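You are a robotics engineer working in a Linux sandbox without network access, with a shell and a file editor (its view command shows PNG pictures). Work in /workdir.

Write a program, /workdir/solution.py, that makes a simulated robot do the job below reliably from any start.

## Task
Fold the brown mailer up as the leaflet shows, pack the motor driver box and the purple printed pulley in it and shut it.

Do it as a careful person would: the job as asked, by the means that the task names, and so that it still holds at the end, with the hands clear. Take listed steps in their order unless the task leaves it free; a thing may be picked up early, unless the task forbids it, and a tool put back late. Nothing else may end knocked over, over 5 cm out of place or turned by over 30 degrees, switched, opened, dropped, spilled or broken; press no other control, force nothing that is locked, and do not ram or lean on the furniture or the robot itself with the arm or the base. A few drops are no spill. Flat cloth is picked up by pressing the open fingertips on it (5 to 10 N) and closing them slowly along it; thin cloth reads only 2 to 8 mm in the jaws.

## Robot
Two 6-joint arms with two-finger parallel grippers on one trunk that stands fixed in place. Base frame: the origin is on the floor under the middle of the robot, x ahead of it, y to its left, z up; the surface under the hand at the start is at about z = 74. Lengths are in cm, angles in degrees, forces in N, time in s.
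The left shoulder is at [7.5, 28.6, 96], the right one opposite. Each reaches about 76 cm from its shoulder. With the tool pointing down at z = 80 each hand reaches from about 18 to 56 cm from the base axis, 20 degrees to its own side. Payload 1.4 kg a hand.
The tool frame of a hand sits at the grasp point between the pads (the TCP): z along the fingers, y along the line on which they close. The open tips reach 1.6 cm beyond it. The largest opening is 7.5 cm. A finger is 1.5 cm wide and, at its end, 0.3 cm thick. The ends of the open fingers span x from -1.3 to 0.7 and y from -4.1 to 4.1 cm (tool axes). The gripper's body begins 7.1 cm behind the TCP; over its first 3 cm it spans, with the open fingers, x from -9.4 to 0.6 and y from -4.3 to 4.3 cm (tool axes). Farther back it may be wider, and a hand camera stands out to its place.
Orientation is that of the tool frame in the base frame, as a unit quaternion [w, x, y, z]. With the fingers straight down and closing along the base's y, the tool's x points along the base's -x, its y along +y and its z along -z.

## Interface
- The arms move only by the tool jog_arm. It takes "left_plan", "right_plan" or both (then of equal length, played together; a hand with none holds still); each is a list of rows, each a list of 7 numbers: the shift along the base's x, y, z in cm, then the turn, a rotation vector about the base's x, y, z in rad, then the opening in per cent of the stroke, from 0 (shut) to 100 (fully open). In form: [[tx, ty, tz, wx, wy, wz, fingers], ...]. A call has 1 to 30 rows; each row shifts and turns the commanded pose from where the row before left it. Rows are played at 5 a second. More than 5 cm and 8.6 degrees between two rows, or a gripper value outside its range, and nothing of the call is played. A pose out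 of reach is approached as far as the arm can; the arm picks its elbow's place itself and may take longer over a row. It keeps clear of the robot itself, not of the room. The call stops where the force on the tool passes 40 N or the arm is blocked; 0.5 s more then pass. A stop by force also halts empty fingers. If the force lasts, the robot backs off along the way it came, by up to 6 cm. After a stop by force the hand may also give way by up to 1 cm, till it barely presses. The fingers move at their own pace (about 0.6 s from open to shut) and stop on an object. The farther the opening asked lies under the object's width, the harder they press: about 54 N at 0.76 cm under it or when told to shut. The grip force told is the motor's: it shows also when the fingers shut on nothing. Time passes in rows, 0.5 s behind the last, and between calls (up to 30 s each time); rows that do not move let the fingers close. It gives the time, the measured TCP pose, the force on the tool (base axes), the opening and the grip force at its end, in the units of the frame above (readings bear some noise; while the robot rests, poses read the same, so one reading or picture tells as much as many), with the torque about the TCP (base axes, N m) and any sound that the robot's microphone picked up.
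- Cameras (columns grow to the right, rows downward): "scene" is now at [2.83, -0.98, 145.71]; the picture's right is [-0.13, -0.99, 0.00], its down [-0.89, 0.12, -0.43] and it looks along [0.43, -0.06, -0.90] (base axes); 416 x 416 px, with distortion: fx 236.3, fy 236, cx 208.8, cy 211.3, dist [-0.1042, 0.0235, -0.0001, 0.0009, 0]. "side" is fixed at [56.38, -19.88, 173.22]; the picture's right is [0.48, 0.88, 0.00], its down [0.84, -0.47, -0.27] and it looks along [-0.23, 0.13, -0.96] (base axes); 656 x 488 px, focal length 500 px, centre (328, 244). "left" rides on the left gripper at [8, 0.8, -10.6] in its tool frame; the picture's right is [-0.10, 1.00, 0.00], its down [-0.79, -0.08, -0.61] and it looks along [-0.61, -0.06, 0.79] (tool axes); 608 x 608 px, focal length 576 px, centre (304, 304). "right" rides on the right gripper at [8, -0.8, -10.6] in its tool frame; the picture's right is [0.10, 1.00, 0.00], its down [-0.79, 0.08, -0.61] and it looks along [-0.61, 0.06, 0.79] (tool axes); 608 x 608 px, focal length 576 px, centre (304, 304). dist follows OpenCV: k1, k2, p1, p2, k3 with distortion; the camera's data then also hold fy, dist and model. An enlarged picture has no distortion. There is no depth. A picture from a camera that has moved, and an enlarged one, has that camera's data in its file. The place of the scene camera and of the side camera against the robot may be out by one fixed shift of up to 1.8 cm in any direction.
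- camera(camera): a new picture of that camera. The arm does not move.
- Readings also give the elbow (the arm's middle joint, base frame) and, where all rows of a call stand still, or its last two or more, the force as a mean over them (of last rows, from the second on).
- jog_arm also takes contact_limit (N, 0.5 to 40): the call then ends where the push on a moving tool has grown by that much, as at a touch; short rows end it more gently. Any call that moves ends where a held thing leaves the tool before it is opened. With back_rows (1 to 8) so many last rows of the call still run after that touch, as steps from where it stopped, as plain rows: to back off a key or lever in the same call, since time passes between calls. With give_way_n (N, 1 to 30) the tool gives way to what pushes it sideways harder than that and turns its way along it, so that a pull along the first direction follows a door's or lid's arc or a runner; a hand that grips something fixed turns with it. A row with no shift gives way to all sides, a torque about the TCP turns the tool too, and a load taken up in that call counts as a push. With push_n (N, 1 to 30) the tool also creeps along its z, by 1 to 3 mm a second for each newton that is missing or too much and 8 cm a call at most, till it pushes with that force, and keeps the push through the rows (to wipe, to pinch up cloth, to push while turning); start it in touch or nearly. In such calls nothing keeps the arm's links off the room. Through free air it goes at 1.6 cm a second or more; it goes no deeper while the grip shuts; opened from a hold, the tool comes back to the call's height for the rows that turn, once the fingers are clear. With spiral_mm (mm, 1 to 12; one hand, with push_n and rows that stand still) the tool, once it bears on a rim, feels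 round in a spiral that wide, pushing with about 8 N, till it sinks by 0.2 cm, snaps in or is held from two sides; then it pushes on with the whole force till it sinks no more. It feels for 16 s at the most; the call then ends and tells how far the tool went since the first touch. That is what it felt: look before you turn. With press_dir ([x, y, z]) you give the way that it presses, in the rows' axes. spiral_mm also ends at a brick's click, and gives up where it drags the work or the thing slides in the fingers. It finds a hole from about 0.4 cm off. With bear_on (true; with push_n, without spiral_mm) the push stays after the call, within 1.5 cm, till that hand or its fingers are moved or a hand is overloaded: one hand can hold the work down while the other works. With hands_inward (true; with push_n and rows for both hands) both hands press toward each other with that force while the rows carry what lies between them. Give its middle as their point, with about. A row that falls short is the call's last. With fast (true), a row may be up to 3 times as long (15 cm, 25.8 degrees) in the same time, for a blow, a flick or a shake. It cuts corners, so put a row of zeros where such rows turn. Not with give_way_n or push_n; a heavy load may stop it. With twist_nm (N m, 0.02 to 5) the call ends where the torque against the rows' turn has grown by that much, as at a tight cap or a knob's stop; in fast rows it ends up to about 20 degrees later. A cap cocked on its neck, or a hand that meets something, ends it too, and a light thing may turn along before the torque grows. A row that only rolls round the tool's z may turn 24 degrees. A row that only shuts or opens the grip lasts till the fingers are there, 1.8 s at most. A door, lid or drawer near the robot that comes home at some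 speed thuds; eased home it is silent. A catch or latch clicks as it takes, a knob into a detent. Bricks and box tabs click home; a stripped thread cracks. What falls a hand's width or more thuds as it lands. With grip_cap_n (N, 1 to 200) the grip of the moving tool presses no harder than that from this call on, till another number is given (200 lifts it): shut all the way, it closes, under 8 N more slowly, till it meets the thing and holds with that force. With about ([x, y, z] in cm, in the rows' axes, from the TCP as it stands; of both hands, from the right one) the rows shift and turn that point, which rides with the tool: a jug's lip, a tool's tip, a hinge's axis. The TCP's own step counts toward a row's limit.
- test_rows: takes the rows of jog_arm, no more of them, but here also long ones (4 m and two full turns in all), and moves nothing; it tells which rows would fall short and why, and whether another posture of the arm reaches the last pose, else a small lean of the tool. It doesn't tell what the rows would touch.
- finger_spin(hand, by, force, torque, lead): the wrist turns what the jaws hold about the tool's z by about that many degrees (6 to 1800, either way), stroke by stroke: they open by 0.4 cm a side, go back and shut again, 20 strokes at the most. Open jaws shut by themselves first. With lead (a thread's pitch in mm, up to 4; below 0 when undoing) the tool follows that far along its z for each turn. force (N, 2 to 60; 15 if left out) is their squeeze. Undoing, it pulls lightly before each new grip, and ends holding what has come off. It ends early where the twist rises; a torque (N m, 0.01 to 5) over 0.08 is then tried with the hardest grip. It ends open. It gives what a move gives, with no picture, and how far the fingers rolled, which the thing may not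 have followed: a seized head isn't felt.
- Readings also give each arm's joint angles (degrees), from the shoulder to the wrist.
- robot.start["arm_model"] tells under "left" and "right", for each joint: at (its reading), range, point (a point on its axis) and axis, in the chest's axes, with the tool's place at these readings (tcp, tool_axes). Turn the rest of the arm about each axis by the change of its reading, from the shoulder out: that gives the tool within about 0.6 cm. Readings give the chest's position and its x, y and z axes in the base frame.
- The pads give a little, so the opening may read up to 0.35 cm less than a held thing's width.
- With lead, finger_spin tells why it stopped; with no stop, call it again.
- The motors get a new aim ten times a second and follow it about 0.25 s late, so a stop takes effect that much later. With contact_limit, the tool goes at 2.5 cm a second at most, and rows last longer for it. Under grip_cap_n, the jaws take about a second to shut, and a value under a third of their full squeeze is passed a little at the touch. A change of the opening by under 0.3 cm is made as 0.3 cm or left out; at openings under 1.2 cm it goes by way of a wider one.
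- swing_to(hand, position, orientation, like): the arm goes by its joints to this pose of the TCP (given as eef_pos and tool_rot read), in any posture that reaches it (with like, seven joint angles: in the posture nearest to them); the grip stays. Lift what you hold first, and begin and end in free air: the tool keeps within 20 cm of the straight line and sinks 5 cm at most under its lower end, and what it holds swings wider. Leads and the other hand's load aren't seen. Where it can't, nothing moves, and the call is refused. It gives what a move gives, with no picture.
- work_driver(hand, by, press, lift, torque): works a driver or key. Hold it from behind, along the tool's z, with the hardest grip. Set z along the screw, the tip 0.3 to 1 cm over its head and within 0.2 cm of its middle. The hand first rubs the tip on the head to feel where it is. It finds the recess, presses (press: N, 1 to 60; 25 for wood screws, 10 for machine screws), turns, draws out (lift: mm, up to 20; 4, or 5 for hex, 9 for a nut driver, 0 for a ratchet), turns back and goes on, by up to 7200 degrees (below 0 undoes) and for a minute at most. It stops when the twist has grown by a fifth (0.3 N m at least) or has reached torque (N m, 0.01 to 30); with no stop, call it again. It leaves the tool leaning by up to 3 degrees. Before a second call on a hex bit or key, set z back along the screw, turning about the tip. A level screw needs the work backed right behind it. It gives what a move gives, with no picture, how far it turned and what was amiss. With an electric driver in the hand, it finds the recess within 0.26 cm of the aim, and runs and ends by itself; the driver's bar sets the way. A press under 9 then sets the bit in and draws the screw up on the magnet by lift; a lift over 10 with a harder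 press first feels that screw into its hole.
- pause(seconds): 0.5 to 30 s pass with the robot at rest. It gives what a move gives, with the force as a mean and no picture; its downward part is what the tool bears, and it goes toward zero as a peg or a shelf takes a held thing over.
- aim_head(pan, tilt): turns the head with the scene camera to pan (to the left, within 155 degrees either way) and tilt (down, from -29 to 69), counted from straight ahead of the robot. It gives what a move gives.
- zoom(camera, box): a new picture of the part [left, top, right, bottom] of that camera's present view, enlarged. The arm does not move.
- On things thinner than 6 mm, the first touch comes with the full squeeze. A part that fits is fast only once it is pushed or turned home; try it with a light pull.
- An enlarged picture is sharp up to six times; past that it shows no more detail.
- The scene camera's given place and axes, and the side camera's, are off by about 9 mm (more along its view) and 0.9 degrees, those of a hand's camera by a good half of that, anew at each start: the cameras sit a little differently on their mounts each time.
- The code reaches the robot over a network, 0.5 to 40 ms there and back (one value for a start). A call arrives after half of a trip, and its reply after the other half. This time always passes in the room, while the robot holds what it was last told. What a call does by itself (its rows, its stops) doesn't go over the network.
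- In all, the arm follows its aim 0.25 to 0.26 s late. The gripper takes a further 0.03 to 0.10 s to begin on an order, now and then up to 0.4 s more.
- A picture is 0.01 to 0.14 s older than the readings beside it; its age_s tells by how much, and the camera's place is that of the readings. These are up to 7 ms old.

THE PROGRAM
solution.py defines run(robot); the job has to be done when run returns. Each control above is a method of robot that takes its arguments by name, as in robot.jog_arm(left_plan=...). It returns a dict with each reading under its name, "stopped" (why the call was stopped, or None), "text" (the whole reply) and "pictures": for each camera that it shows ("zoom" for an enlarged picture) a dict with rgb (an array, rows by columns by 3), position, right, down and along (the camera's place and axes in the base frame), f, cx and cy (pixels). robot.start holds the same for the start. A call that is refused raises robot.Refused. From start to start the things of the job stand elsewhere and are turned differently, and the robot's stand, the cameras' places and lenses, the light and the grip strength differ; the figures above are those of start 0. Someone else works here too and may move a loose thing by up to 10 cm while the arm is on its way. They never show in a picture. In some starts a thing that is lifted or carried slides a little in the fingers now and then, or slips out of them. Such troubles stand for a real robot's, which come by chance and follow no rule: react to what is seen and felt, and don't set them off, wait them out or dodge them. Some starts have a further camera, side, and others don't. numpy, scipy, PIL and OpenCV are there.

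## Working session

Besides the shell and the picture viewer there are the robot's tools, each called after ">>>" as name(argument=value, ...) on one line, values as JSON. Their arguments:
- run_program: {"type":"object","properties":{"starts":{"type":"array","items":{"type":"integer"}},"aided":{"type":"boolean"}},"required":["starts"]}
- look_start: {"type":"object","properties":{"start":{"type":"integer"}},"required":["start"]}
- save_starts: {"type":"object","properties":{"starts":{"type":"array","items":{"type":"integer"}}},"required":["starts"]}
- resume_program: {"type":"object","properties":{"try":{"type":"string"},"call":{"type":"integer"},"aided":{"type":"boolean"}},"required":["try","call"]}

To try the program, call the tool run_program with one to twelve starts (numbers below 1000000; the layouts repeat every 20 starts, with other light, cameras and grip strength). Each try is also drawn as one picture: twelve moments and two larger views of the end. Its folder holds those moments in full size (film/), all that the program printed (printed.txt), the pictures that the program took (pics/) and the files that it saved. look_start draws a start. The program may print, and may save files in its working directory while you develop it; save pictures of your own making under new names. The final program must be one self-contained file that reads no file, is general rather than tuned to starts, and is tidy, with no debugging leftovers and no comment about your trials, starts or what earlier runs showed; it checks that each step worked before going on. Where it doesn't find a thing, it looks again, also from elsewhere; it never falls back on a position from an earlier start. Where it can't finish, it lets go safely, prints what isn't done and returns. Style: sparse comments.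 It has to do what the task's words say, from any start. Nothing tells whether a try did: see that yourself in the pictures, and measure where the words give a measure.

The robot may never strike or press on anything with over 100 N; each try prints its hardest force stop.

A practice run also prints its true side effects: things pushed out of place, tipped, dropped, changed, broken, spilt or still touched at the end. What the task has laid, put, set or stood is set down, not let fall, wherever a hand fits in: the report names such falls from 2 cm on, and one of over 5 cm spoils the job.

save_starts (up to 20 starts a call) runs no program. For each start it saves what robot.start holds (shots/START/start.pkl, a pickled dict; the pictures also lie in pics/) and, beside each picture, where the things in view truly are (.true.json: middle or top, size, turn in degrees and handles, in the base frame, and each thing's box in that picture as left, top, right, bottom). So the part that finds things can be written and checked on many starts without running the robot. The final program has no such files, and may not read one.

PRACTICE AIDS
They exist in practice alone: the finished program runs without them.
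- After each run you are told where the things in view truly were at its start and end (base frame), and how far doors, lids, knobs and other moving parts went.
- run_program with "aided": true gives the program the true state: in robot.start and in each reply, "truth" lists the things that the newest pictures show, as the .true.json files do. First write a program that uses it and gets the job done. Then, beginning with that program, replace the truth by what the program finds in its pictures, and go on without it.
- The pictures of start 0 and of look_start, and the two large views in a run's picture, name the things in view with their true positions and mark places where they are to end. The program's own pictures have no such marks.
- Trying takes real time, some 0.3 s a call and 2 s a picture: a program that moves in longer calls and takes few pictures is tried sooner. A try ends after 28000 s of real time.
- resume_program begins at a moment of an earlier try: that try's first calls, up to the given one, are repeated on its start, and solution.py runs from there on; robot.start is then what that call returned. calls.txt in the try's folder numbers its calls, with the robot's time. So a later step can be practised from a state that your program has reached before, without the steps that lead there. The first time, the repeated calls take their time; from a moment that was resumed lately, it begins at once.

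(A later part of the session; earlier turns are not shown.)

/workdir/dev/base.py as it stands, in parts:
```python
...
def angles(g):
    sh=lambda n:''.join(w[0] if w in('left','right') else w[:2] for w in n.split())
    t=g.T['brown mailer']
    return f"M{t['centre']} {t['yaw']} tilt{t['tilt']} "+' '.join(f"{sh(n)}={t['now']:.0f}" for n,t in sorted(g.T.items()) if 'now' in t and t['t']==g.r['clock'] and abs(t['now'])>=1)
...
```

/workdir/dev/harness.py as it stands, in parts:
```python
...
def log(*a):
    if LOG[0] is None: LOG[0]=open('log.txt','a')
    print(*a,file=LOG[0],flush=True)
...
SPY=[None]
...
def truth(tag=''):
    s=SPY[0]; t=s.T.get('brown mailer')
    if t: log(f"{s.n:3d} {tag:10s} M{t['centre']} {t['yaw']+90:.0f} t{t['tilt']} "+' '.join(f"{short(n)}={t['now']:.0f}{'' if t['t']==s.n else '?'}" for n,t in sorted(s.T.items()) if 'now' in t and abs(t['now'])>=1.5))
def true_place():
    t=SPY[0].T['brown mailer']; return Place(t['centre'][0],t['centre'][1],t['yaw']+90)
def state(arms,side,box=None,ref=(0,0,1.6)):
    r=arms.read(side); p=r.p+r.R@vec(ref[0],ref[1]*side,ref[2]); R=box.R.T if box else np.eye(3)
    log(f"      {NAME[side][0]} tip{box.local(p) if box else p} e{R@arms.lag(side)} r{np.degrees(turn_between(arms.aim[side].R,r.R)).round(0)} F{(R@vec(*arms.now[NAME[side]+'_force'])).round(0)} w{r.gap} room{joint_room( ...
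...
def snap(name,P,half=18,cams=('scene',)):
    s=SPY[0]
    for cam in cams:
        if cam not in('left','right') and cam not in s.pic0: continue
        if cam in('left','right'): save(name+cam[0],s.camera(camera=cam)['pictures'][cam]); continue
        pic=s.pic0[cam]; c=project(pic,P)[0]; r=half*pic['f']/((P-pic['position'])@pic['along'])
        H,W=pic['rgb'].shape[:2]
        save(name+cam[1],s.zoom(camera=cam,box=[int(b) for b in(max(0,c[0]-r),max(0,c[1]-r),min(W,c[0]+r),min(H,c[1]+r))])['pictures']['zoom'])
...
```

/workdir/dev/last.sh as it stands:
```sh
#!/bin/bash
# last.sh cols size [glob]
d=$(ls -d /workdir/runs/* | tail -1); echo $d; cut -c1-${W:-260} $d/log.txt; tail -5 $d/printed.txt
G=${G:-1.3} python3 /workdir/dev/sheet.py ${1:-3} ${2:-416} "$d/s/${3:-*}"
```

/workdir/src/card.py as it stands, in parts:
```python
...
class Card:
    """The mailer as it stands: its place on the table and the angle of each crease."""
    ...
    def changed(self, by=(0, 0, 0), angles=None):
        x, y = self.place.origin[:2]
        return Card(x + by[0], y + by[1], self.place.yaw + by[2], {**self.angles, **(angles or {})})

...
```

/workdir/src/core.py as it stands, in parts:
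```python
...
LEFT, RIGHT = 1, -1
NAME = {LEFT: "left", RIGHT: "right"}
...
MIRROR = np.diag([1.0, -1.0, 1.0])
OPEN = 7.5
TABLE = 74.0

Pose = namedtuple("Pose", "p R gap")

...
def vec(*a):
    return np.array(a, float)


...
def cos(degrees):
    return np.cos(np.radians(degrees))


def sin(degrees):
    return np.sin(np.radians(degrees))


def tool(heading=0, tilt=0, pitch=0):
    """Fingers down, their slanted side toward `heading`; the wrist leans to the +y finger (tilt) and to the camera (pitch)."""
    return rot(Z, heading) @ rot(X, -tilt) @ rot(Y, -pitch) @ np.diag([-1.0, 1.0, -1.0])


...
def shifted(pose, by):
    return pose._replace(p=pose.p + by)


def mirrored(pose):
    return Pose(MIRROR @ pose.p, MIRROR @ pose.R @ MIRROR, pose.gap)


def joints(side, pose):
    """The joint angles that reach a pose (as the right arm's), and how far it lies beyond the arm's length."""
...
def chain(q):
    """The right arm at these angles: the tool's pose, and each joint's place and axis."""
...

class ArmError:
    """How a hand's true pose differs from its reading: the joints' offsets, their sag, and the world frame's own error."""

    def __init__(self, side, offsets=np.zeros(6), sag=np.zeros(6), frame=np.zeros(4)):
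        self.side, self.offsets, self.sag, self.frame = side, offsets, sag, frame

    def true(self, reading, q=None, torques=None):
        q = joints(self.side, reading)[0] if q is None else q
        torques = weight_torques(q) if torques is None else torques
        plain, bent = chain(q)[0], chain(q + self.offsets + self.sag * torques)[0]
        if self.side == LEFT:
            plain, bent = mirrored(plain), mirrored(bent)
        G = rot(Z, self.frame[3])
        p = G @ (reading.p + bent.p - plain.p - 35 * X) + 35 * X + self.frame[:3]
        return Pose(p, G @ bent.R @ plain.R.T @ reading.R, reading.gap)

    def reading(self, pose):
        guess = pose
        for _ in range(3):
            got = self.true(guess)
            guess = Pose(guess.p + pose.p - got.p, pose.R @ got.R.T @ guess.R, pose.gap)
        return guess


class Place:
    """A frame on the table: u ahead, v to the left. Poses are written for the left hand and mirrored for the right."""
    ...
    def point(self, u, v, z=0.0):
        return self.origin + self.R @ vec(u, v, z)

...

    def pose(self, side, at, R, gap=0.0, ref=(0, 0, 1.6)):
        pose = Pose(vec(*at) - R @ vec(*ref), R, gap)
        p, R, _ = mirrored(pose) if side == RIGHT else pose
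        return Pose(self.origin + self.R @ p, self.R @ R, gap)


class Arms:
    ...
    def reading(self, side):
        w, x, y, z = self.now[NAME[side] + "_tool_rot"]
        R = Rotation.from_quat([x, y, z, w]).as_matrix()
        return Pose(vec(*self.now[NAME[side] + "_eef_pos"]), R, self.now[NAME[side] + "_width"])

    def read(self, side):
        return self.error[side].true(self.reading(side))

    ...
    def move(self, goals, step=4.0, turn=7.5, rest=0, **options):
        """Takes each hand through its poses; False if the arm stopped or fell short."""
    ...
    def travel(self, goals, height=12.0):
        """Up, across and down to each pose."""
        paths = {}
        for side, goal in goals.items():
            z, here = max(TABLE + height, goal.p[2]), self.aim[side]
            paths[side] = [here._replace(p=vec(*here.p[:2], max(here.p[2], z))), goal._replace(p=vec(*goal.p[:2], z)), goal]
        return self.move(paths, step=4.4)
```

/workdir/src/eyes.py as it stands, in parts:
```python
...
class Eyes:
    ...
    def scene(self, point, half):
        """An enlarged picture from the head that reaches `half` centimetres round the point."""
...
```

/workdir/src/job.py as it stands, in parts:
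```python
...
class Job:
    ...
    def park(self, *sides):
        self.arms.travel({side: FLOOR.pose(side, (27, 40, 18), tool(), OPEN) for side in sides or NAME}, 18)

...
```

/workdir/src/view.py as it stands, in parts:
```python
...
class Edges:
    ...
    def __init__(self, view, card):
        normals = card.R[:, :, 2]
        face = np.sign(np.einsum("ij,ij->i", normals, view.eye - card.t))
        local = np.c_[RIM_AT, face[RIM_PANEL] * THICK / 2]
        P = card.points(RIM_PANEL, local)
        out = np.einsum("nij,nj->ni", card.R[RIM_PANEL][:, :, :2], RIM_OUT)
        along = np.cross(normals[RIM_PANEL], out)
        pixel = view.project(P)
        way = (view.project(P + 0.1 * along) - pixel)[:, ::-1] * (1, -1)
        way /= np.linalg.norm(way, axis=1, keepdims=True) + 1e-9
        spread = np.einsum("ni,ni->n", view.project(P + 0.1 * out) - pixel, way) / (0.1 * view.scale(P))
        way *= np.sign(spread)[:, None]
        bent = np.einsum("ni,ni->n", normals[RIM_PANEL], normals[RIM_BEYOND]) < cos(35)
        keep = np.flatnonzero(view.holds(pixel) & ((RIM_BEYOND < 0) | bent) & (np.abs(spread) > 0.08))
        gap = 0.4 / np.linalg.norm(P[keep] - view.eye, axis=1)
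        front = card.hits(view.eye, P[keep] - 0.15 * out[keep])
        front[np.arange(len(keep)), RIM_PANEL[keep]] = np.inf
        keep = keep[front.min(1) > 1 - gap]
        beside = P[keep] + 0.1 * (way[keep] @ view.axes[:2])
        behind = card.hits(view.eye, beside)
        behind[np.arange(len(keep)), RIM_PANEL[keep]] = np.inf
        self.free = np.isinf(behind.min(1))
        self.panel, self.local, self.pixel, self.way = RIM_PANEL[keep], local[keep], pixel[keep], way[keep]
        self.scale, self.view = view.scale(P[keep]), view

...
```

```bash
cd /workdir; d=$(ls -d runs/* | tail -1); echo $d; cut -c1-220 $d/log.txt
```

```text
runs/022_start8
blank [34.33  7.71 74.  ] 0.12152930557966712 0.9152894 0.99922717 [-0.43  0.47  0.24] [-0.33 -0.19 -0.11]
mount [  8.4    0.34 -11.1 ] [np.float32(0.84), np.float32(0.81), np.float32(0.9), np.float32(0.66), np.float32(0.85), np.float32(0.89), np.float32(0.78), np.float32(0.74), np.float32(1.0), np.float32(0.89), np.float32(1
mount [  7.57  -0.98 -10.86] [np.float32(0.87), np.float32(0.57), np.float32(0.81), np.float32(0.64), np.float32(0.79), np.float32(0.87), np.float32(0.79), np.float32(0.99), np.float32(0.87), np.float32(0.52)]
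misses [0.21 0.06 0.13 0.21 0.1  0.24 0.2  0.42 0.16 0.32 0.24 0.04 2.86 0.17 0.19 0.18 0.2  0.31 0.17 0.23 2.48] [ 1.47  3.13 -0.1   2.62]
 53 =calibrate M[32.0, 5.8, 74.1] 0 t0 
CK calibrate call 53 clock 51 real 46
   look [-0.04 -0.   -0.04] 0.98
   look [ 0.41 -0.58  0.36] 0.81
== side -1 0 60 35 0
      r tip[ -0.23 -22.53  -0.04] e[-0.21  0.08  0.45] r[-0.  0. -0.] F[-1.  0.  6.] w5.88 room61
 58 down       M[32.5, 5.2, 74.1] 0 t0 
      r tip[ -0.27 -21.43  -0.01] e[-0.25 -1.68  0.32] r[-4.  0. -0.] F[-1. -5.  6.] w5.92 room60
 59 push       M[32.5, 5.1, 74.1] 0 t0 
      r tip[ -0.27 -21.38   0.83] e[-0.24 -1.72 -0.67] r[-4.  0. -0.] F[-0. -4. -1.] w5.92 room58
 60 up10       M[32.5, 5.1, 74.1] 0 t0 Rou=3
      r tip[ -0.28 -21.27   1.79] e[-0.27 -1.87 -0.71] r[-4.  0. -0.] F[ 2. -5. -2.] w5.92 room57
 61 up20       M[32.5, 5.1, 74.1] 0 t0 Rin=4 Rou=4 Rto=4
      r tip[ -0.29 -21.     2.73] e[-0.27 -2.01 -0.72] r[-4.  0. -0.] F[ 1. -5. -1.] w5.95 room54
 62 up30       M[32.5, 5.1, 74.1] 0 t0 Rin=7 Rou=5 Rto=8
      r tip[ -0.29 -20.62   3.63] e[-0.27 -2.21 -0.68] r[-5.  0. -0.] F[ 1. -5.  0.] w5.95 room52
 63 up40       M[32.5, 5.1, 74.1] 0 t0 Rin=11 Rou=6 Rto=12
      r tip[ -0.29 -20.09   4.39] e[-0.27 -2.39 -0.68] r[-6.  0. -0.] F[ 2. -6.  0.] w5.95 room50
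 64 up50       M[32.5, 5.1, 74.1] 0 t0 Rin=15 Rou=6 Rto=17
      r tip[ -0.31 -18.96   5.07] e[-0.3  -2.11 -0.57] r[-5.  0. -0.] F[ 1. -4.  1.] w5.92 room49
 65 up60       M[32.5, 5.1, 74.1] 0 t0 Rin=16 Rto=38
      r tip[ -0.29 -20.13   3.9 ] e[-0.26 -1.45  0.05] r[-4.  0. -0.] F[-0. -3.  2.] w5.92 room52
 66 back       M[32.5, 5.1, 74.1] 0 t0 Rin=10 Rto=29
      r tip[ -0.2  -21.87   3.53] e[-0.17 -0.02 -0.17] r[-0.  0. -0.] F[2. 0. 1.] w5.92 room55
 67 free       M[32.5, 5.1, 74.1] 0 t0 Rin=3 Rto=16
   look [ 0.08 -0.07 -0.04] 0.84
   look [ 0.17  0.58 -0.51] 0.8
== side 1 0 60 35 0.5
      l tip[-0.05 22.27 -0.06] e[-0.04 -0.32  0.46] r[-0.  0.  0.] F[-2.  0.  5.] w6.09 room57
 73 down       M[32.7, 5.8, 74.1] -1 t0 Rin=3 Rto=16
      l tip[-0.01 21.21 -0.06] e[-0.02  1.46  0.27] r[ 4.  0. -0.] F[-2.  3.  6.] w6.12 room57
 74 push       M[32.7, 5.8, 74.1] -1 t0 Rin=3 Rto=16
      l tip[-0.08 21.14  1.04] e[-0.11  1.49 -0.46] r[ 4. -0. -0.] F[ 1.  4. -1.] w6.12 room57
 75 up10       M[32.7, 5.8, 74.1] -1 t0 Lin=2 Lou=3 Lto=2 Rin=3 Rto=16
      l tip[-0.09 20.94  2.1 ] e[-0.11  1.58 -0.4 ] r[ 4. -0. -0.] F[ 1.  4. -1.] w6.12 room55
 76 up20       M[32.7, 5.8, 74.1] -1 t0 Lin=5 Lou=5 Lto=5 Rin=3 Rto=16
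      l tip[-0.13 20.56  3.28] e[-0.15  1.64 -0.19] r[ 4. -0. -0.] F[-3.  7. -0.] w6.12 room52
 77 up30       M[32.7, 5.8, 74.1] -1 t0 Lin=9 Lou=7 Lto=9 Rin=3 Rto=16
      l tip[-0.09 20.    4.46] e[-0.13  1.7   0.15] r[ 4. -0. -1.] F[-1.  3. -0.] w6.12 room48
 78 up40       M[32.7, 5.8, 74.1] -1 t0 Lin=13 Lou=10 Lto=13 Rin=3 Rto=16
      l tip[-0.1  19.25  5.45] e[-0.13  1.69  0.4 ] r[ 4.  0. -0.] F[-2.  6.  1.] w6.12 room44
 79 up50       M[32.7, 5.8, 74.1] -1 t0 Lin=14 Lou=10 Lto=21 Rin=3 Rto=16
      l tip[ 0.05 16.86  5.55] e[0.01 0.21 0.11] r[ 0. -1. -1.] F[-2.  1. -0.] w6.09 room42
 80 up60       M[32.7, 5.8, 74.1] -1 t0 Lin=-2 Lto=4 Rin=3 Rto=16
      l tip[-0.19 18.3   3.61] e[-0.18 -0.24 -0.09] r[0. 0. 0.] F[ 2. -1. -1.] w6.09 room50
 81 back       M[32.7, 5.8, 74.1] -1 t0 Lin=-2 Lto=4 Rin=3 Rto=16
      l tip[-0.22 21.59  3.61] e[-0.21 -0.25 -0.08] r[0. 0. 0.] F[ 5. -2. -1.] w6.09 room51
 82 free       M[32.7, 5.8, 74.1] -1 t0 Lin=-2 Lto=4 Rin=3 Rto=16
   look [ 0.04  0.07 -0.09] 0.82
   look [ 0.05  0.1  -0.1 ] 0.92
== side 1 17.7 40 25 0
      l tip[17.67 14.28 -0.09] e[-0.05 -0.01  0.42] r[-0. -0. -0.] F[-1.  0.  2.] w6.09 room27
 88 down       M[32.7, 5.9, 74.2] -1 t0 Lin=-2 Lto=4 Rin=3? Rto=16
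      l tip[17.68 12.51 -0.07] e[0.   1.15 0.37] r[ 1. -0.  0.] F[6. 2. 3.] w6.12 room26
 89 push       M[32.7, 5.9, 74.2] -1 t0 Lin=-2 Lto=4 Rin=3? Rto=16
      l tip[17.71 12.54  0.26] e[ 0.03  1.24 -0.97] r[2. 0. 0.] F[ 1.  2. -1.] w6.12 room25
 90 up10       M[32.7, 5.9, 74.2] -1 t0 Lin=-2 Lliwi=3 Lto=4 Rin=3? Rto=16
      l tip[17.41 11.27  1.24] e[-0.29  0.22 -0.78] r[ 1.  1. -0.] F[-5.  2. -1.] w6.09 room22
 91 up20       M[32.7, 5.9, 74.2] -1 t0 Lin=-2 Lto=4 Rin=3? Rto=16
      l tip[17.49 10.99  2.25] e[-0.2   0.31 -0.54] r[ 1.  0. -0.] F[11. -2. -2.] w6.09 room21
 92 up30       M[32.7, 5.9, 74.2] -1 t0 Lin=-2 Lto=4 Rin=3? Rto=16
      l tip[17.31 10.52  2.51] e[-0.35  0.33 -0.98] r[ 1.  1. -0.] F[ 2. -0.  0.] w6.09 room20
 93 up40       M[32.7, 5.9, 74.2] -1 t0 Lin=-2 Lto=4 Rin=3? Rto=16
      l tip[17.67 10.9   2.38] e[-0.03  0.03 -0.02] r[ 1. -0. -0.] F[ 2. -1.  0.] w6.09 room22
 94 back       M[32.7, 5.9, 74.2] -1 t0 Lin=-2 Lto=4 Rin=3? Rto=16
      l tip[17.55 14.06  2.  ] e[-0.13 -0.1  -0.39] r[1. 0. 0.] F[ 8. -2. -1.] w6.09 room23
 95 free       M[32.7, 5.9, 74.2] -1 t0 Lin=-2 Lto=4 Rin=3? Rto=16
   look [-0.01  0.01 -0.02] 0.91
   look [ 0.01 -0.   -0.04] 0.92
== side -1 17.7 40 25 0.5
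      r tip[ 17.79 -14.17  -0.02] e[0.07 0.1  0.5 ] r[ 1. -1.  0.] F[ 0. -0.  1.] w6.15 room-8
101 down       M[32.7, 5.9, 74.2] -1 t0 Lin=-2? Lto=4 Rin=3 Rto=16
      r tip[ 17.7  -12.7   -0.26] e[ 0.03 -1.33  0.17] r[-2.  0. -1.] F[-10.  -8.   2.] w6.15 room-17
102 push       M[32.7, 5.9, 74.2] -1 t0 Lin=-2? Lto=4 Rin=3 Rto=16
      r tip[ 17.77 -11.49   1.26] e[ 0.04 -0.25  0.08] r[-1. -1. -0.] F[-7. -4.  1.] w6.15 room-26
103 up10       M[32.7, 5.9, 74.2] -1 t0 Lin=-2? Lto=4 Rin=3 Rto=16
   !! 104 113.4 None ["right hand out of reach, approached as far as the arm can: row 2 (row 2: the arm can't take that pose from this posture; short by 0.3 cm and 2.0 degrees)"]
      r tip[ 17.48 -11.3    1.37] e[0. 0. 0.] r[0. 0. 0.] F[ 0. -0.  0.] w6.15 room-27
104 up20       M[32.7, 5.9, 74.2] -1 t0 Lin=-2? Lto=4 Rin=3 Rto=16
   !! 105 114.1 None ["right hand out of reach, approached as far as the arm can: row 1 (row 1: the arm can't take that pose from this posture; short by 0.4 cm and 3.0 degrees)"]
      r tip[ 17.23 -11.4    1.12] e[0. 0. 0.] r[0. 0. 0.] F[ 6.  2. -3.] w6.15 room-27
105 up30       M[32.7, 5.9, 74.2] -1 t0 Lin=-2? Lto=4 Rin=3 Rto=16
   !! 106 114.8 None ["right hand out of reach, approached as far as the arm can: row 1 (row 1: the arm can't take that pose from this posture; short by 0.4 cm and 2.0 degrees)"]
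      r tip[ 17.26 -11.4    1.43] e[0. 0. 0.] r[0. 0. 0.] F[-2. -2.  1.] w6.15 room-27
106 up40       M[32.7, 5.9, 74.2] -1 t0 Lin=-2? Lto=4 Rin=3 Rto=16
   !! 107 115.6 None ["right hand out of reach, approached as far as the arm can: row 1 (row 1: the arm can't take that pose from this posture; short by 0.5 cm and 3.0 degrees)"]
      r tip[ 17.28 -11.36   1.47] e[0. 0. 0.] r[0. 0. 0.] F[ 1.  0. -1.] w6.15 room-27
107 back       M[32.7, 5.9, 74.2] -1 t0 Lin=-2? Lto=4 Rin=3 Rto=16
   !! 108 116.9 None ["right hand out of reach, approached as far as the arm can: row 4 (row 4: the arm can't take that pose from this posture; short by 0.5 cm and 1.0 degrees)"]
      r tip[ 17.01 -12.8    1.85] e[0. 0. 0.] r[0. 0. 0.] F[ 0.  0. -1.] w6.15 room-28
108 free       M[32.7, 5.9, 74.2] -1 t0 Lin=-2? Lto=4 Rin=3 Rto=16
110 =test      M[32.7, 5.9, 74.2] -1 t0 Lin=-2? Lto=4 Rin=3 Rto=16
CK test call 110 clock 119 real 75
```

```bash
cd /workdir; python3 - <<'E'
s=open('src/core.py').read()
s=s.replace('''class ArmError:''','''def pushing(side, pose, force):
    """The aim at which the soft joints make the fingertips, standing at `pose`, push with this force."""
    hand, at, axes = chain(q := joints(side, pose)[0])
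    force = MIRROR @ force if side == LEFT else force
    torques = np.einsum("ij,ij->i", np.cross(hand.p + 1.6 * hand.R[:, 2] - at, force), axes) / 100
    bent = chain(q + np.degrees(torques / STIFFNESS))[0]
    if side == LEFT:
        hand, bent = mirrored(hand), mirrored(bent)
    return Pose(pose.p + bent.p - hand.p, bent.R @ hand.R.T @ pose.R, pose.gap)


class ArmError:''')
s=s.replace('TABLE = 74.0\n','TABLE = 74.0\nSTIFFNESS = np.array([80.0, 80, 80, 10, 10, 10])\n')
s=s.replace('''    def pose(self, side, at, R, gap=0.0, ref=(0, 0, 1.6)):
        pose = Pose(vec(*at) - R @ vec(*ref), R, gap)
        p, R, _ = mirrored(pose) if side == RIGHT else pose
        return Pose(self.origin + self.R @ p, self.R @ R, gap)
''','''    def pose(self, side, at, R, gap=0.0, ref=(0, 0, 1.6), force=None):
        """The pose that puts the tool's point `ref` at `at`, pushing with `force`."""
        pose = Pose(vec(*at) - R @ vec(*ref), R, gap)
        p, R, _ = mirrored(pose) if side == RIGHT else pose
        pose = Pose(self.origin + self.R @ p, self.R @ R, gap)
        return pose if force is None else pushing(side, pose, self.R @ (vec(*force) * vec(1, side, 1)))
''')
open('src/core.py','w').write(s)
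E
cat > dev/exp.py <<'E'
from harness import *
from job import *
import job
def true_angles():
    out={}
    for n,t in SPY[0].T.items():
        if 'now' not in t: continue
        w=n.split(); side={'left':LEFT,'right':RIGHT}.get(w[0]); r=' '.join(w[1:] if side else w)
        r={'front wall':'front','back wall':'back','tuck flap':'tuck','lid wing':'wing','outer wall':'outer','wall top':'top','inner wall':'inner'}.get(r,r)
        k=(r,side) if side else r
        if k in PANELS: out[k]=t['now']
    return out
class Base(job.Job):
    verbose=True
    def look(s,tag='look',half=26):
        view=s.eyes.scene(s.card.place.point(3,0,3),half); card=s.card.changed(angles=true_angles())
        x,q=fit(lambda x:[(view,card.changed(x))],np.zeros(3),(1,1,3),(3,2,1.2,.6,.3,.2)); s.card=card.changed(x)
        log('   look',x,round(q,2),s.card.place.origin[:2],round(s.card.place.yaw,1))
        os.makedirs('v',exist_ok=True); pickle.dump((view.rgb.astype(np.uint8),view.f,view.centre,view.eye,view.axes,s.card,{k:tuple(s.arms.read(k)) for k in NAME}),open(f'v/{SPY[0].n:03d}_{tag}.pkl','wb'))
    def at(s,side,at,angles,gap=0.0,ref=(0,0,1.6),force=None): return s.card.place.pose(side,at,tool(*angles),gap,ref,force)
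    def step(s,name,side,poses,step=1.0,turn=6,ref=(0,0,1.6),**kw):
        ok=s.arms.move({side:poses},step=step,turn=turn,**kw)
        if s.verbose: state(s.arms,side,s.card.place,ref)
        truth(name); return ok
    def pic(s,name,u=0,v=0,half=18,cams=('scene','side')):
        t=true_place(); snap(name,t.point(u,v,3),half,cams)
    def kp(s,side):
        a=s.arms; q=joints(side,a.reading(side))[0]; dq=np.radians(joints(side,a.sent[side])[0]-q); h,at,ax=chain(q)
        F=vec(*a.now[NAME[side]+'_force']); T=vec(*a.now[NAME[side]+'_torque'])
        if side==LEFT: F=MIRROR@F; T=-MIRROR@T
        tau=np.einsum('ij,ij->i',np.cross(h.p-at,F)/100+T,ax); log('      kp',-tau/dq,tau)
class Job(Base):
    def holding(s,side,u,v,z=0,force=None): return s.at(side,(u,v,THICK+z),(-90,0,35),OPEN,(0.6,0,1.6),force)
    def hold(s,side,u,v,force=16):
        s.arms.travel({side:s.holding(side,u,v,2)})
        s.arms.move({side:[s.holding(side,u,v,0),s.holding(side,u,v,0,(0,0,-force))]},step=1.0)
    def release(s,*sides):
        here={k:s.arms.read(k)._replace(gap=s.arms.aim[k].gap) for k in sides}
        s.arms.move({k:[p,shifted(p,4*Z)] for k,p in here.items()},step=1.5)
    def drag(s,side,x,y,yaw,u=0,v=0):
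        goal=Place(x,y,yaw); R=tool(-90,0,10); ref=(0.6,0,1.6); p=s.card.place
        s.arms.travel({side:p.pose(side,(u,v,2),R,OPEN,ref)})
        s.step('press',side,[p.pose(side,(u,v,THICK),R,OPEN,ref,f) for f in((0,0,0),(0,0,-10))]); s.kp(side)
        s.step('drag',side,goal.pose(side,(u,v,THICK),R,OPEN,ref,(0,0,-10)),step=1.5,turn=3); s.kp(side)
        s.release(side); truth('released')
        s.card=Card(x,y,yaw,s.card.angles); s.look()
    def pry(s,side,edge,out,r,top,back,angles,gap=3.0,push=7):
        ref=(0.6*np.sign(angles[2]),np.sign(angles[1])*gap/2,1.6); out=vec(*out,0); hinge=vec(*edge,0)-r*out
        def P(t,dr=0,z=0,f=0,fz=0):
            d=out*cos(t)+Z*sin(t); return s.at(side,hinge+(r+dr)*d+z*Z,angles,gap,ref,-f*d-fz*Z)
        s.arms.travel({side:P(0,1.5,2)})
        s.step('down',side,[P(0,1.3,0,0,4)],ref=ref)
        s.step('push',side,[P(0,0,0,push,4)],step=.6,ref=ref); s.kp(side)
        for t in np.linspace(0,top,4)[1:]: s.step(f'up{t:.0f}',side,[P(t-top/6,0,.5,push),P(t,0,.5,push)],step=.4,ref=ref)
        s.step('back',side,[P(t,0,0,push*k) for t,k in((top*.6+back*.4,.8),(back,.6))],step=.5,ref=ref)
        s.step('free',side,[P(back,1.5)],step=.6,ref=ref)
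    def wing(s):
        s.look(); side=LEFT
        s.hold(-side,16,2); s.look()
        s.pry(side,(17.7,13.1),(0,1),4.9,36,20,(8,15,15))
        s.release(-side); s.look()
    def back(s):
        side=LEFT; s.hold(-side,0,15.8); s.look()
        o=(0,58,10)
        def A(t,r,v): return s.at(side,(WALL_U+r*cos(t)+.5*sin(t),v,r*sin(t)+.25*cos(t)),o)
        s.arms.travel({side:s.at(side,(17.5,15.5,2),o)})
        s.step('down',side,[s.at(side,(17.5,15,.2),o,force=(0,0,-2))])
        s.step('under',side,[s.at(side,(17.5,11,.2),o,force=(0,-1,-1))])
        s.step('lift',side,[A(12,12,10),A(20,11,7)])
        s.step('in',side,[A(30,10,5),A(45,9,5)]); s.pic('in',8,0,24)
        s.step('t60',side,[A(60,7,5),A(75,5,5)])
        s.step('t100',side,[A(90,5,5),A(105,5,5)])
        s.step('t140',side,[A(120,5,5),A(135,5,5),A(148,5,5)]); s.pic('over',4,0,24)
        s.step('ease',side,[A(t,5,5) for t in(135,120,105,90,75,60)],step=.7)
        s.step('out',side,[A(55,6,17)],step=2)
        s.release(-side); s.park(); s.look(); s.pic('end',4,0,24)
    def forward(s): s.drag(RIGHT,40,8,0,-1,0)
STAGES=['calibrate','wing','back','forward']
E
cat >> dev/last.sh <<'E'
E
cat > dev/l.sh <<'E'
#!/bin/bash
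# l.sh [from-pattern] : log of last run
d=$(ls -d /workdir/runs/* | tail -1); echo $d; sed -n "/${1:-.}/,\$p" $d/log.txt | cut -c1-${W:-200}; tail -5 $d/printed.txt
E
chmod +x dev/l.sh; cat dev/sheet.py
```

```text
import sys,glob,cv2,numpy as np,os
# usage: sheet.py cols size files/globs...
cols,size=int(sys.argv[1]),int(sys.argv[2])
fs=[f for g in sys.argv[3:] for f in sorted(glob.glob(g))]
rows=(len(fs)+cols-1)//cols
W=np.zeros((rows*size,cols*size,3),np.uint8)
for i,f in enumerate(fs):
    im=cv2.imread(f); k=size/max(im.shape[:2]); im=cv2.resize(im,None,fx=k,fy=k,interpolation=cv2.INTER_AREA if k<1 else cv2.INTER_CUBIC)[:size,:size]
    g=float(os.environ.get('G',1))
    if g!=1: im=(255*(im/255)**(1/g)).astype(np.uint8)
    cv2.putText(im,os.path.basename(f)[:-4],(3,im.shape[0]-5),0,0.45,(255,0,0),1,cv2.LINE_AA)
    W[i//cols*size:i//cols*size+im.shape[0],i%cols*size:i%cols*size+im.shape[1]]=im
cv2.imwrite('/workdir/v/a.png',W); print(len(fs),W.shape)
```

>>> resume_program(try="runs/022_start8", call=53, aided=true)

```text
start 8: the program ran to its end; ended at 116 s after 44 calls; force stops 0; side effects: none; picture: runs/023_start8/film.png
truly, at the start (base frame, cm): brown mailer middle [32.0, 5.8, 74.1], turned -90.0 degrees; motor driver box middle [43.2, 34.7, 74.9], turned -47.0 degrees; brown mailer inside top [32.4, 5.8, 74.3], turned -90.0 degrees; purple printed pulley middle [44.1, -18.9, 74.8], turned 173.0 degrees; brown mailer right front ear middle [23.7, -5.5, 74.1], turned to -0.0 degrees (shut 90.0, open 0.0); brown mailer right outer wall middle [31.9, -6.5, 74.1], turned to -0.0 degrees (shut 90.0, open 0.0); brown mailer right wall top middle [31.9, -9.8, 74.1], turned to 0.0 degrees (shut 90.0, open 0.0); brown mailer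 right inner wall middle [31.9, -13.0, 74.1], turned to 0.0 degrees (shut 90.0, open 0.0); brown mailer front wall middle [23.7, 5.9, 74.1], turned to 0.0 degrees (shut 90.0, open 0.0); brown mailer right back ear middle [40.1, -5.6, 74.1], turned to 0.0 degrees (shut 90.0, open 0.0); brown mailer back wall middle [40.4, 5.7, 74.1], turned to -0.0 degrees (shut 90.0, open 0.0); brown mailer right lid wing middle [48.5, -4.7, 74.1], turned to 0.0 degrees (shut 90.0, open 0.0); brown mailer left front ear middle [23.9, 17.2, 74.1], turned to -0.0 degrees (shut 90.0, open 0.0); brown mailer left outer wall middle [32.1, 18.1, 74.1], turned to -0.0 degrees (shut 90.0, open 0.0); brown mailer lid middle [48.6, 5.7, 74.1], turned to -0.0 degrees (shut 90.0, open 0.0); brown mailer left back ear middle [40.3, 17.1, 74.1], turned to 0.0 degrees (shut 90.0, open 0.0)
truly, at the end (base frame, cm): brown mailer middle [32.7, 6.0, 74.1], turned -84.0 degrees; motor driver box middle [43.2, 34.7, 74.9], turned -47.0 degrees; brown mailer inside top [33.0, 6.0, 74.3], turned -84.0 degrees; purple printed pulley middle [44.1, -18.9, 74.8], turned 173.0 degrees; brown mailer back wall middle [41.0, 6.9, 74.2], turned to 0.0 degrees (shut 90.0, open 0.0); brown mailer front wall middle [24.4, 5.1, 74.2], turned to 0.1 degrees (shut 90.0, open 0.0); brown mailer left outer wall middle [31.3, 18.2, 74.2], turned to 0.1 degrees (shut 90.0, open 0.0); brown mailer right outer wall middle [34.0, -6.2, 74.2], turned to 0.0 degrees (shut 90.0, open 0.0); brown mailer left back ear middle [39.6, 18.2, 74.5], turned to 7.3 degrees (shut 90.0, open 0.0); brown mailer right back ear middle [42.1, -4.4, 74.2], turned to 1.3 degrees (shut 90.0, open 0.0); brown mailer left front ear middle [23.2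, 16.4, 74.2], turned to 0.0 degrees (shut 90.0, open 0.0); brown mailer right front ear middle [25.7, -6.2, 74.2], turned to 1.2 degrees (shut 90.0, open 0.0); brown mailer left wall top middle [30.9, 21.5, 74.2], turned to 0.6 degrees (shut 90.0, open 0.0); brown mailer right wall top middle [34.4, -9.5, 74.2], turned to -0.1 degrees (shut 90.0, open 0.0); brown mailer lid middle [49.1, 7.8, 74.2], turned to -0.0 degrees (shut 90.0, open 0.0); brown mailer left inner wall middle [30.6, 24.7, 74.2], turned to 0.9 degrees (shut 90.0, open 0.0)
truly, parts that move: brown mailer right front ear turns from 90 (shut) to 0 (open) degrees: -0 at the start, -0 to 9.4 on the way, 1.2 at the end; brown mailer right outer wall turns from 90 (shut) to 0 (open) degrees: -0 at the start, -0.5 to 11.2 on the way, 0 at the end; brown mailer right wall top turns from 90 (shut) to 0 (open) degrees: 0 at the start, -0.2 to 7.4 on the way, -0.1 at the end; brown mailer right inner wall turns from 90 (shut) to 0 (open) degrees: 0 at the start, 0 to 7 on the way, 0.5 at the end; brown mailer front wall turns from 90 (shut) to 0 (open) degrees: 0 at the start, 0 to 0.1 on the way, 0.1 at the end; brown mailer right back ear turns from 90 (shut) to 0 (open) degrees: 0 at the start, 0 to 8.4 on the way, 1.3 at the end; brown mailer back wall turns from 90 (shut) to 0 (open) degrees: -0 at the start, -0.3 to 14.6 on the way, 0 at the end; brown mailer right lid wing turns from 90 (shut) to 0 (open) degrees: 0 at the start, 0 to 0.2 on the way, 0.2 at the end
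```

```bash
cd /workdir; dev/last.sh 3 400
```

```text
/workdir/runs/023_start8
nearest checkpoint 0.09999999999999432
resumed after calibrate 53
   look [-0.04 -0.01 -0.01] 0.99 [34.29  7.7 ] 0.1
   look [-0.   -0.   -0.02] 0.94 [34.29  7.69] 0.1
      l tip[16.86 14.68 -0.15] e[ 0.49 -0.18  1.26] r[-1. -1. -0.] F[-1.  1.  6.] w2.99 room61
 59 down       M[32.0, 5.8, 74.2] 0 t0 
      l tip[16.77 12.54 -0.1 ] e[0.58 2.97 0.47] r[ 5. -1.  2.] F[-4.  7.  4.] w3.06 room61
 60 push       M[32.0, 5.8, 74.2] 0 t0 
      kp [ 72.71  22.51 398.92  43.66  11.63  13.83] [-2.61 -0.54  1.11  1.19  0.91 -0.41]
      l tip[16.84 12.55  0.42] e[-0.14  3.29 -1.46] r[6. 1. 2.] F[ 2.  6. -1.] w3.06 room60
 61 up12       M[32.0, 5.8, 74.2] 0 t0 Lliwi=6
      l tip[16.79 12.47  0.95] e[ 0.2   3.1  -1.32] r[6. 0. 2.] F[ 2.  6. -1.] w3.06 room59
 62 up24       M[32.0, 5.8, 74.2] 0 t0 Lliwi=12
      l tip[16.77 12.34  1.48] e[ 0.49  2.86 -1.11] r[ 5. -1.  2.] F[ 0.  5. -1.] w3.03 room58
 63 up36       M[32.0, 5.8, 74.2] 0 t0 Lliwi=18
      l tip[16.85 12.5   1.12] e[-0.27  1.77 -0.53] r[4. 1. 1.] F[ 6.  3. -2.] w3.03 room59
 64 back       M[32.0, 5.8, 74.2] 0 t0 Lliwi=14
      l tip[17.48 14.05  1.82] e[-0.2  -0.15 -0.37] r[-0.  1. -0.] F[ 5. -2. -3.] w2.99 room59
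 65 free       M[32.0, 5.8, 74.2] 0 t0 Lliwi=4
   look [-0.01  0.    0.01] 0.9 [34.28  7.69] 0.1
 68 =wing      M[32.0, 5.8, 74.2] 0 t0 Lliwi=4
CK wing call 68 clock 75 real 30
   look [ 0.01  0.02 -0.04] 0.92 [34.29  7.71] 0.1
      l tip[17.33 15.3  -0.09] e[0.1  0.02 0.73] r[-0. -0. -0.] F[-4. -1.  4.] w0.0 room31
 73 down       M[32.0, 5.8, 74.2] 0 t0 Lliwi=4
      l tip[17.67 12.72  0.03] e[0.4  1.93 0.22] r[1. 0. 2.] F[ 4. 10. -1.] w0.0 room31
 74 under      M[32.0, 5.8, 74.2] -1 t0 Lliwi=5
      l tip[15.98  7.63  3.2 ] e[ 0.07  0.61 -0.77] r[1. 0. 1.] F[-1.  2.  0.] w0.0 room33
 75 lift       M[32.5, 5.4, 77.3] -2 t14 ba=2 Lliwi=10 Lou=-2 Rbaea=2 Rfrea=2 Rin=3 Rou=5 Rto=6
      l tip[13.07  5.39  6.45] e[ 0.92  0.38 -0.09] r[ 0. -2.  1.] F[ 5.  1. -1.] w0.0 room33
 76 in         M[32.2, 5.0, 79.0] -1 t21 ba=6 Lliwi=12 Lou=-8 li=2 Rin=7 Rou=6 Rto=7
      l tip[11.33  6.52  5.76] e[3.97 1.47 0.86] r[ 2. -8.  3.] F[8. 6. 0.] w0.0 room35
 79 t60        M[31.0, 5.4, 78.0] 3 t18 ba=12 Lbaea=5 Lliwi=17 Lou=-7 li=4 Rbaea=4 Rfrea=5 Rin=3 Rou=9 Rto=6
      l tip[9.69 7.17 5.64] e[4.86 2.09 0.88] r[  3. -10.   4.] F[9. 9. 1.] w0.0 room36
 80 t100       M[30.0, 5.5, 77.6] 6 t17 ba=14 Lbaea=7 Lliwi=20 Lou=-6 li=4 Rbaea=7 Rfrea=9 Rou=11 Rto=5
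      l tip[7.84 7.78 3.27] e[6.11 2.65 0.85] r[  5. -13.   6.] F[ 8. 12.  4.] w0.0 room38
 81 t140       M[28.9, 5.7, 75.8] 9 t10 ba=15 Lbaea=27 Lliwi=44 Lou=-2 li=2 Rbaea=8 Rfrea=9 Rou=10
      l tip[8.82 6.26 4.07] e[ 0.44  1.22 -0.33] r[ 2. -0.  2.] F[-4.  5.  3.] w0.0 room34
 84 ease       M[29.2, 5.3, 78.1] 8 t18 ba=4 Lbaea=7 Lliwi=36 Lou=-9 Lto=-2 Rbaea=4 Rfrea=4 Rin=4 Rou=8 Rto=6
      l tip[ 9.14 16.97  5.08] e[-0.1  -0.04  0.03] r[ 0. -0.  0.] F[-4. -3.  2.] w0.0 room30
 85 out        M[29.1, 5.9, 74.2] 8 t0 ba=4? Lbaea=7 Lliwi=20
   look [-2.84  0.05  8.81] 0.91 [31.45  7.77] 8.9
 91 =back      M[29.1, 5.9, 74.2] 8 t0 Lbaea=7 Lliwi=20
CK back call 91 clock 106 real 40
      r tip[-1.23  0.49  0.14] e[1.31 1.51 2.62] r[ 3. -3. -0.] F[-1. -2. 11.] w7.48 room47
 93 press      M[29.1, 5.9, 74.1] 8 t0 Lbaea=7 Lliwi=20?
      kp [ -72.77   69.55   80.41 -151.78   22.37    8.93] [-0.34 -3.99 -1.59  0.39  0.39  0.04]
      r tip[3.98 0.18 0.36] e[-1.61  2.    3.58] r[2. 2. 1.] F[-8. -2. 13.] w7.45 room29
 94 drag       M[32.7, 6.0, 74.1] 6 t0 Lbaea=7 Lliwi=20?
      kp [56.39 64.94 31.37 22.36 10.21 12.85] [ 2.05 -4.52 -0.61  1.75 -0.5   0.35]
 95 released   M[32.7, 6.0, 74.1] 6 t0 Lbaea=7 Lliwi=20?
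   look [-2.2   1.9  -5.93] 0.11 [37.8  9.9] -5.9
 97 =forward   M[32.7, 6.0, 74.1] 6 t0 Lbaea=7 Lliwi=20?
CK forward call 97 clock 116 real 10
6 (800, 1200, 3)
```

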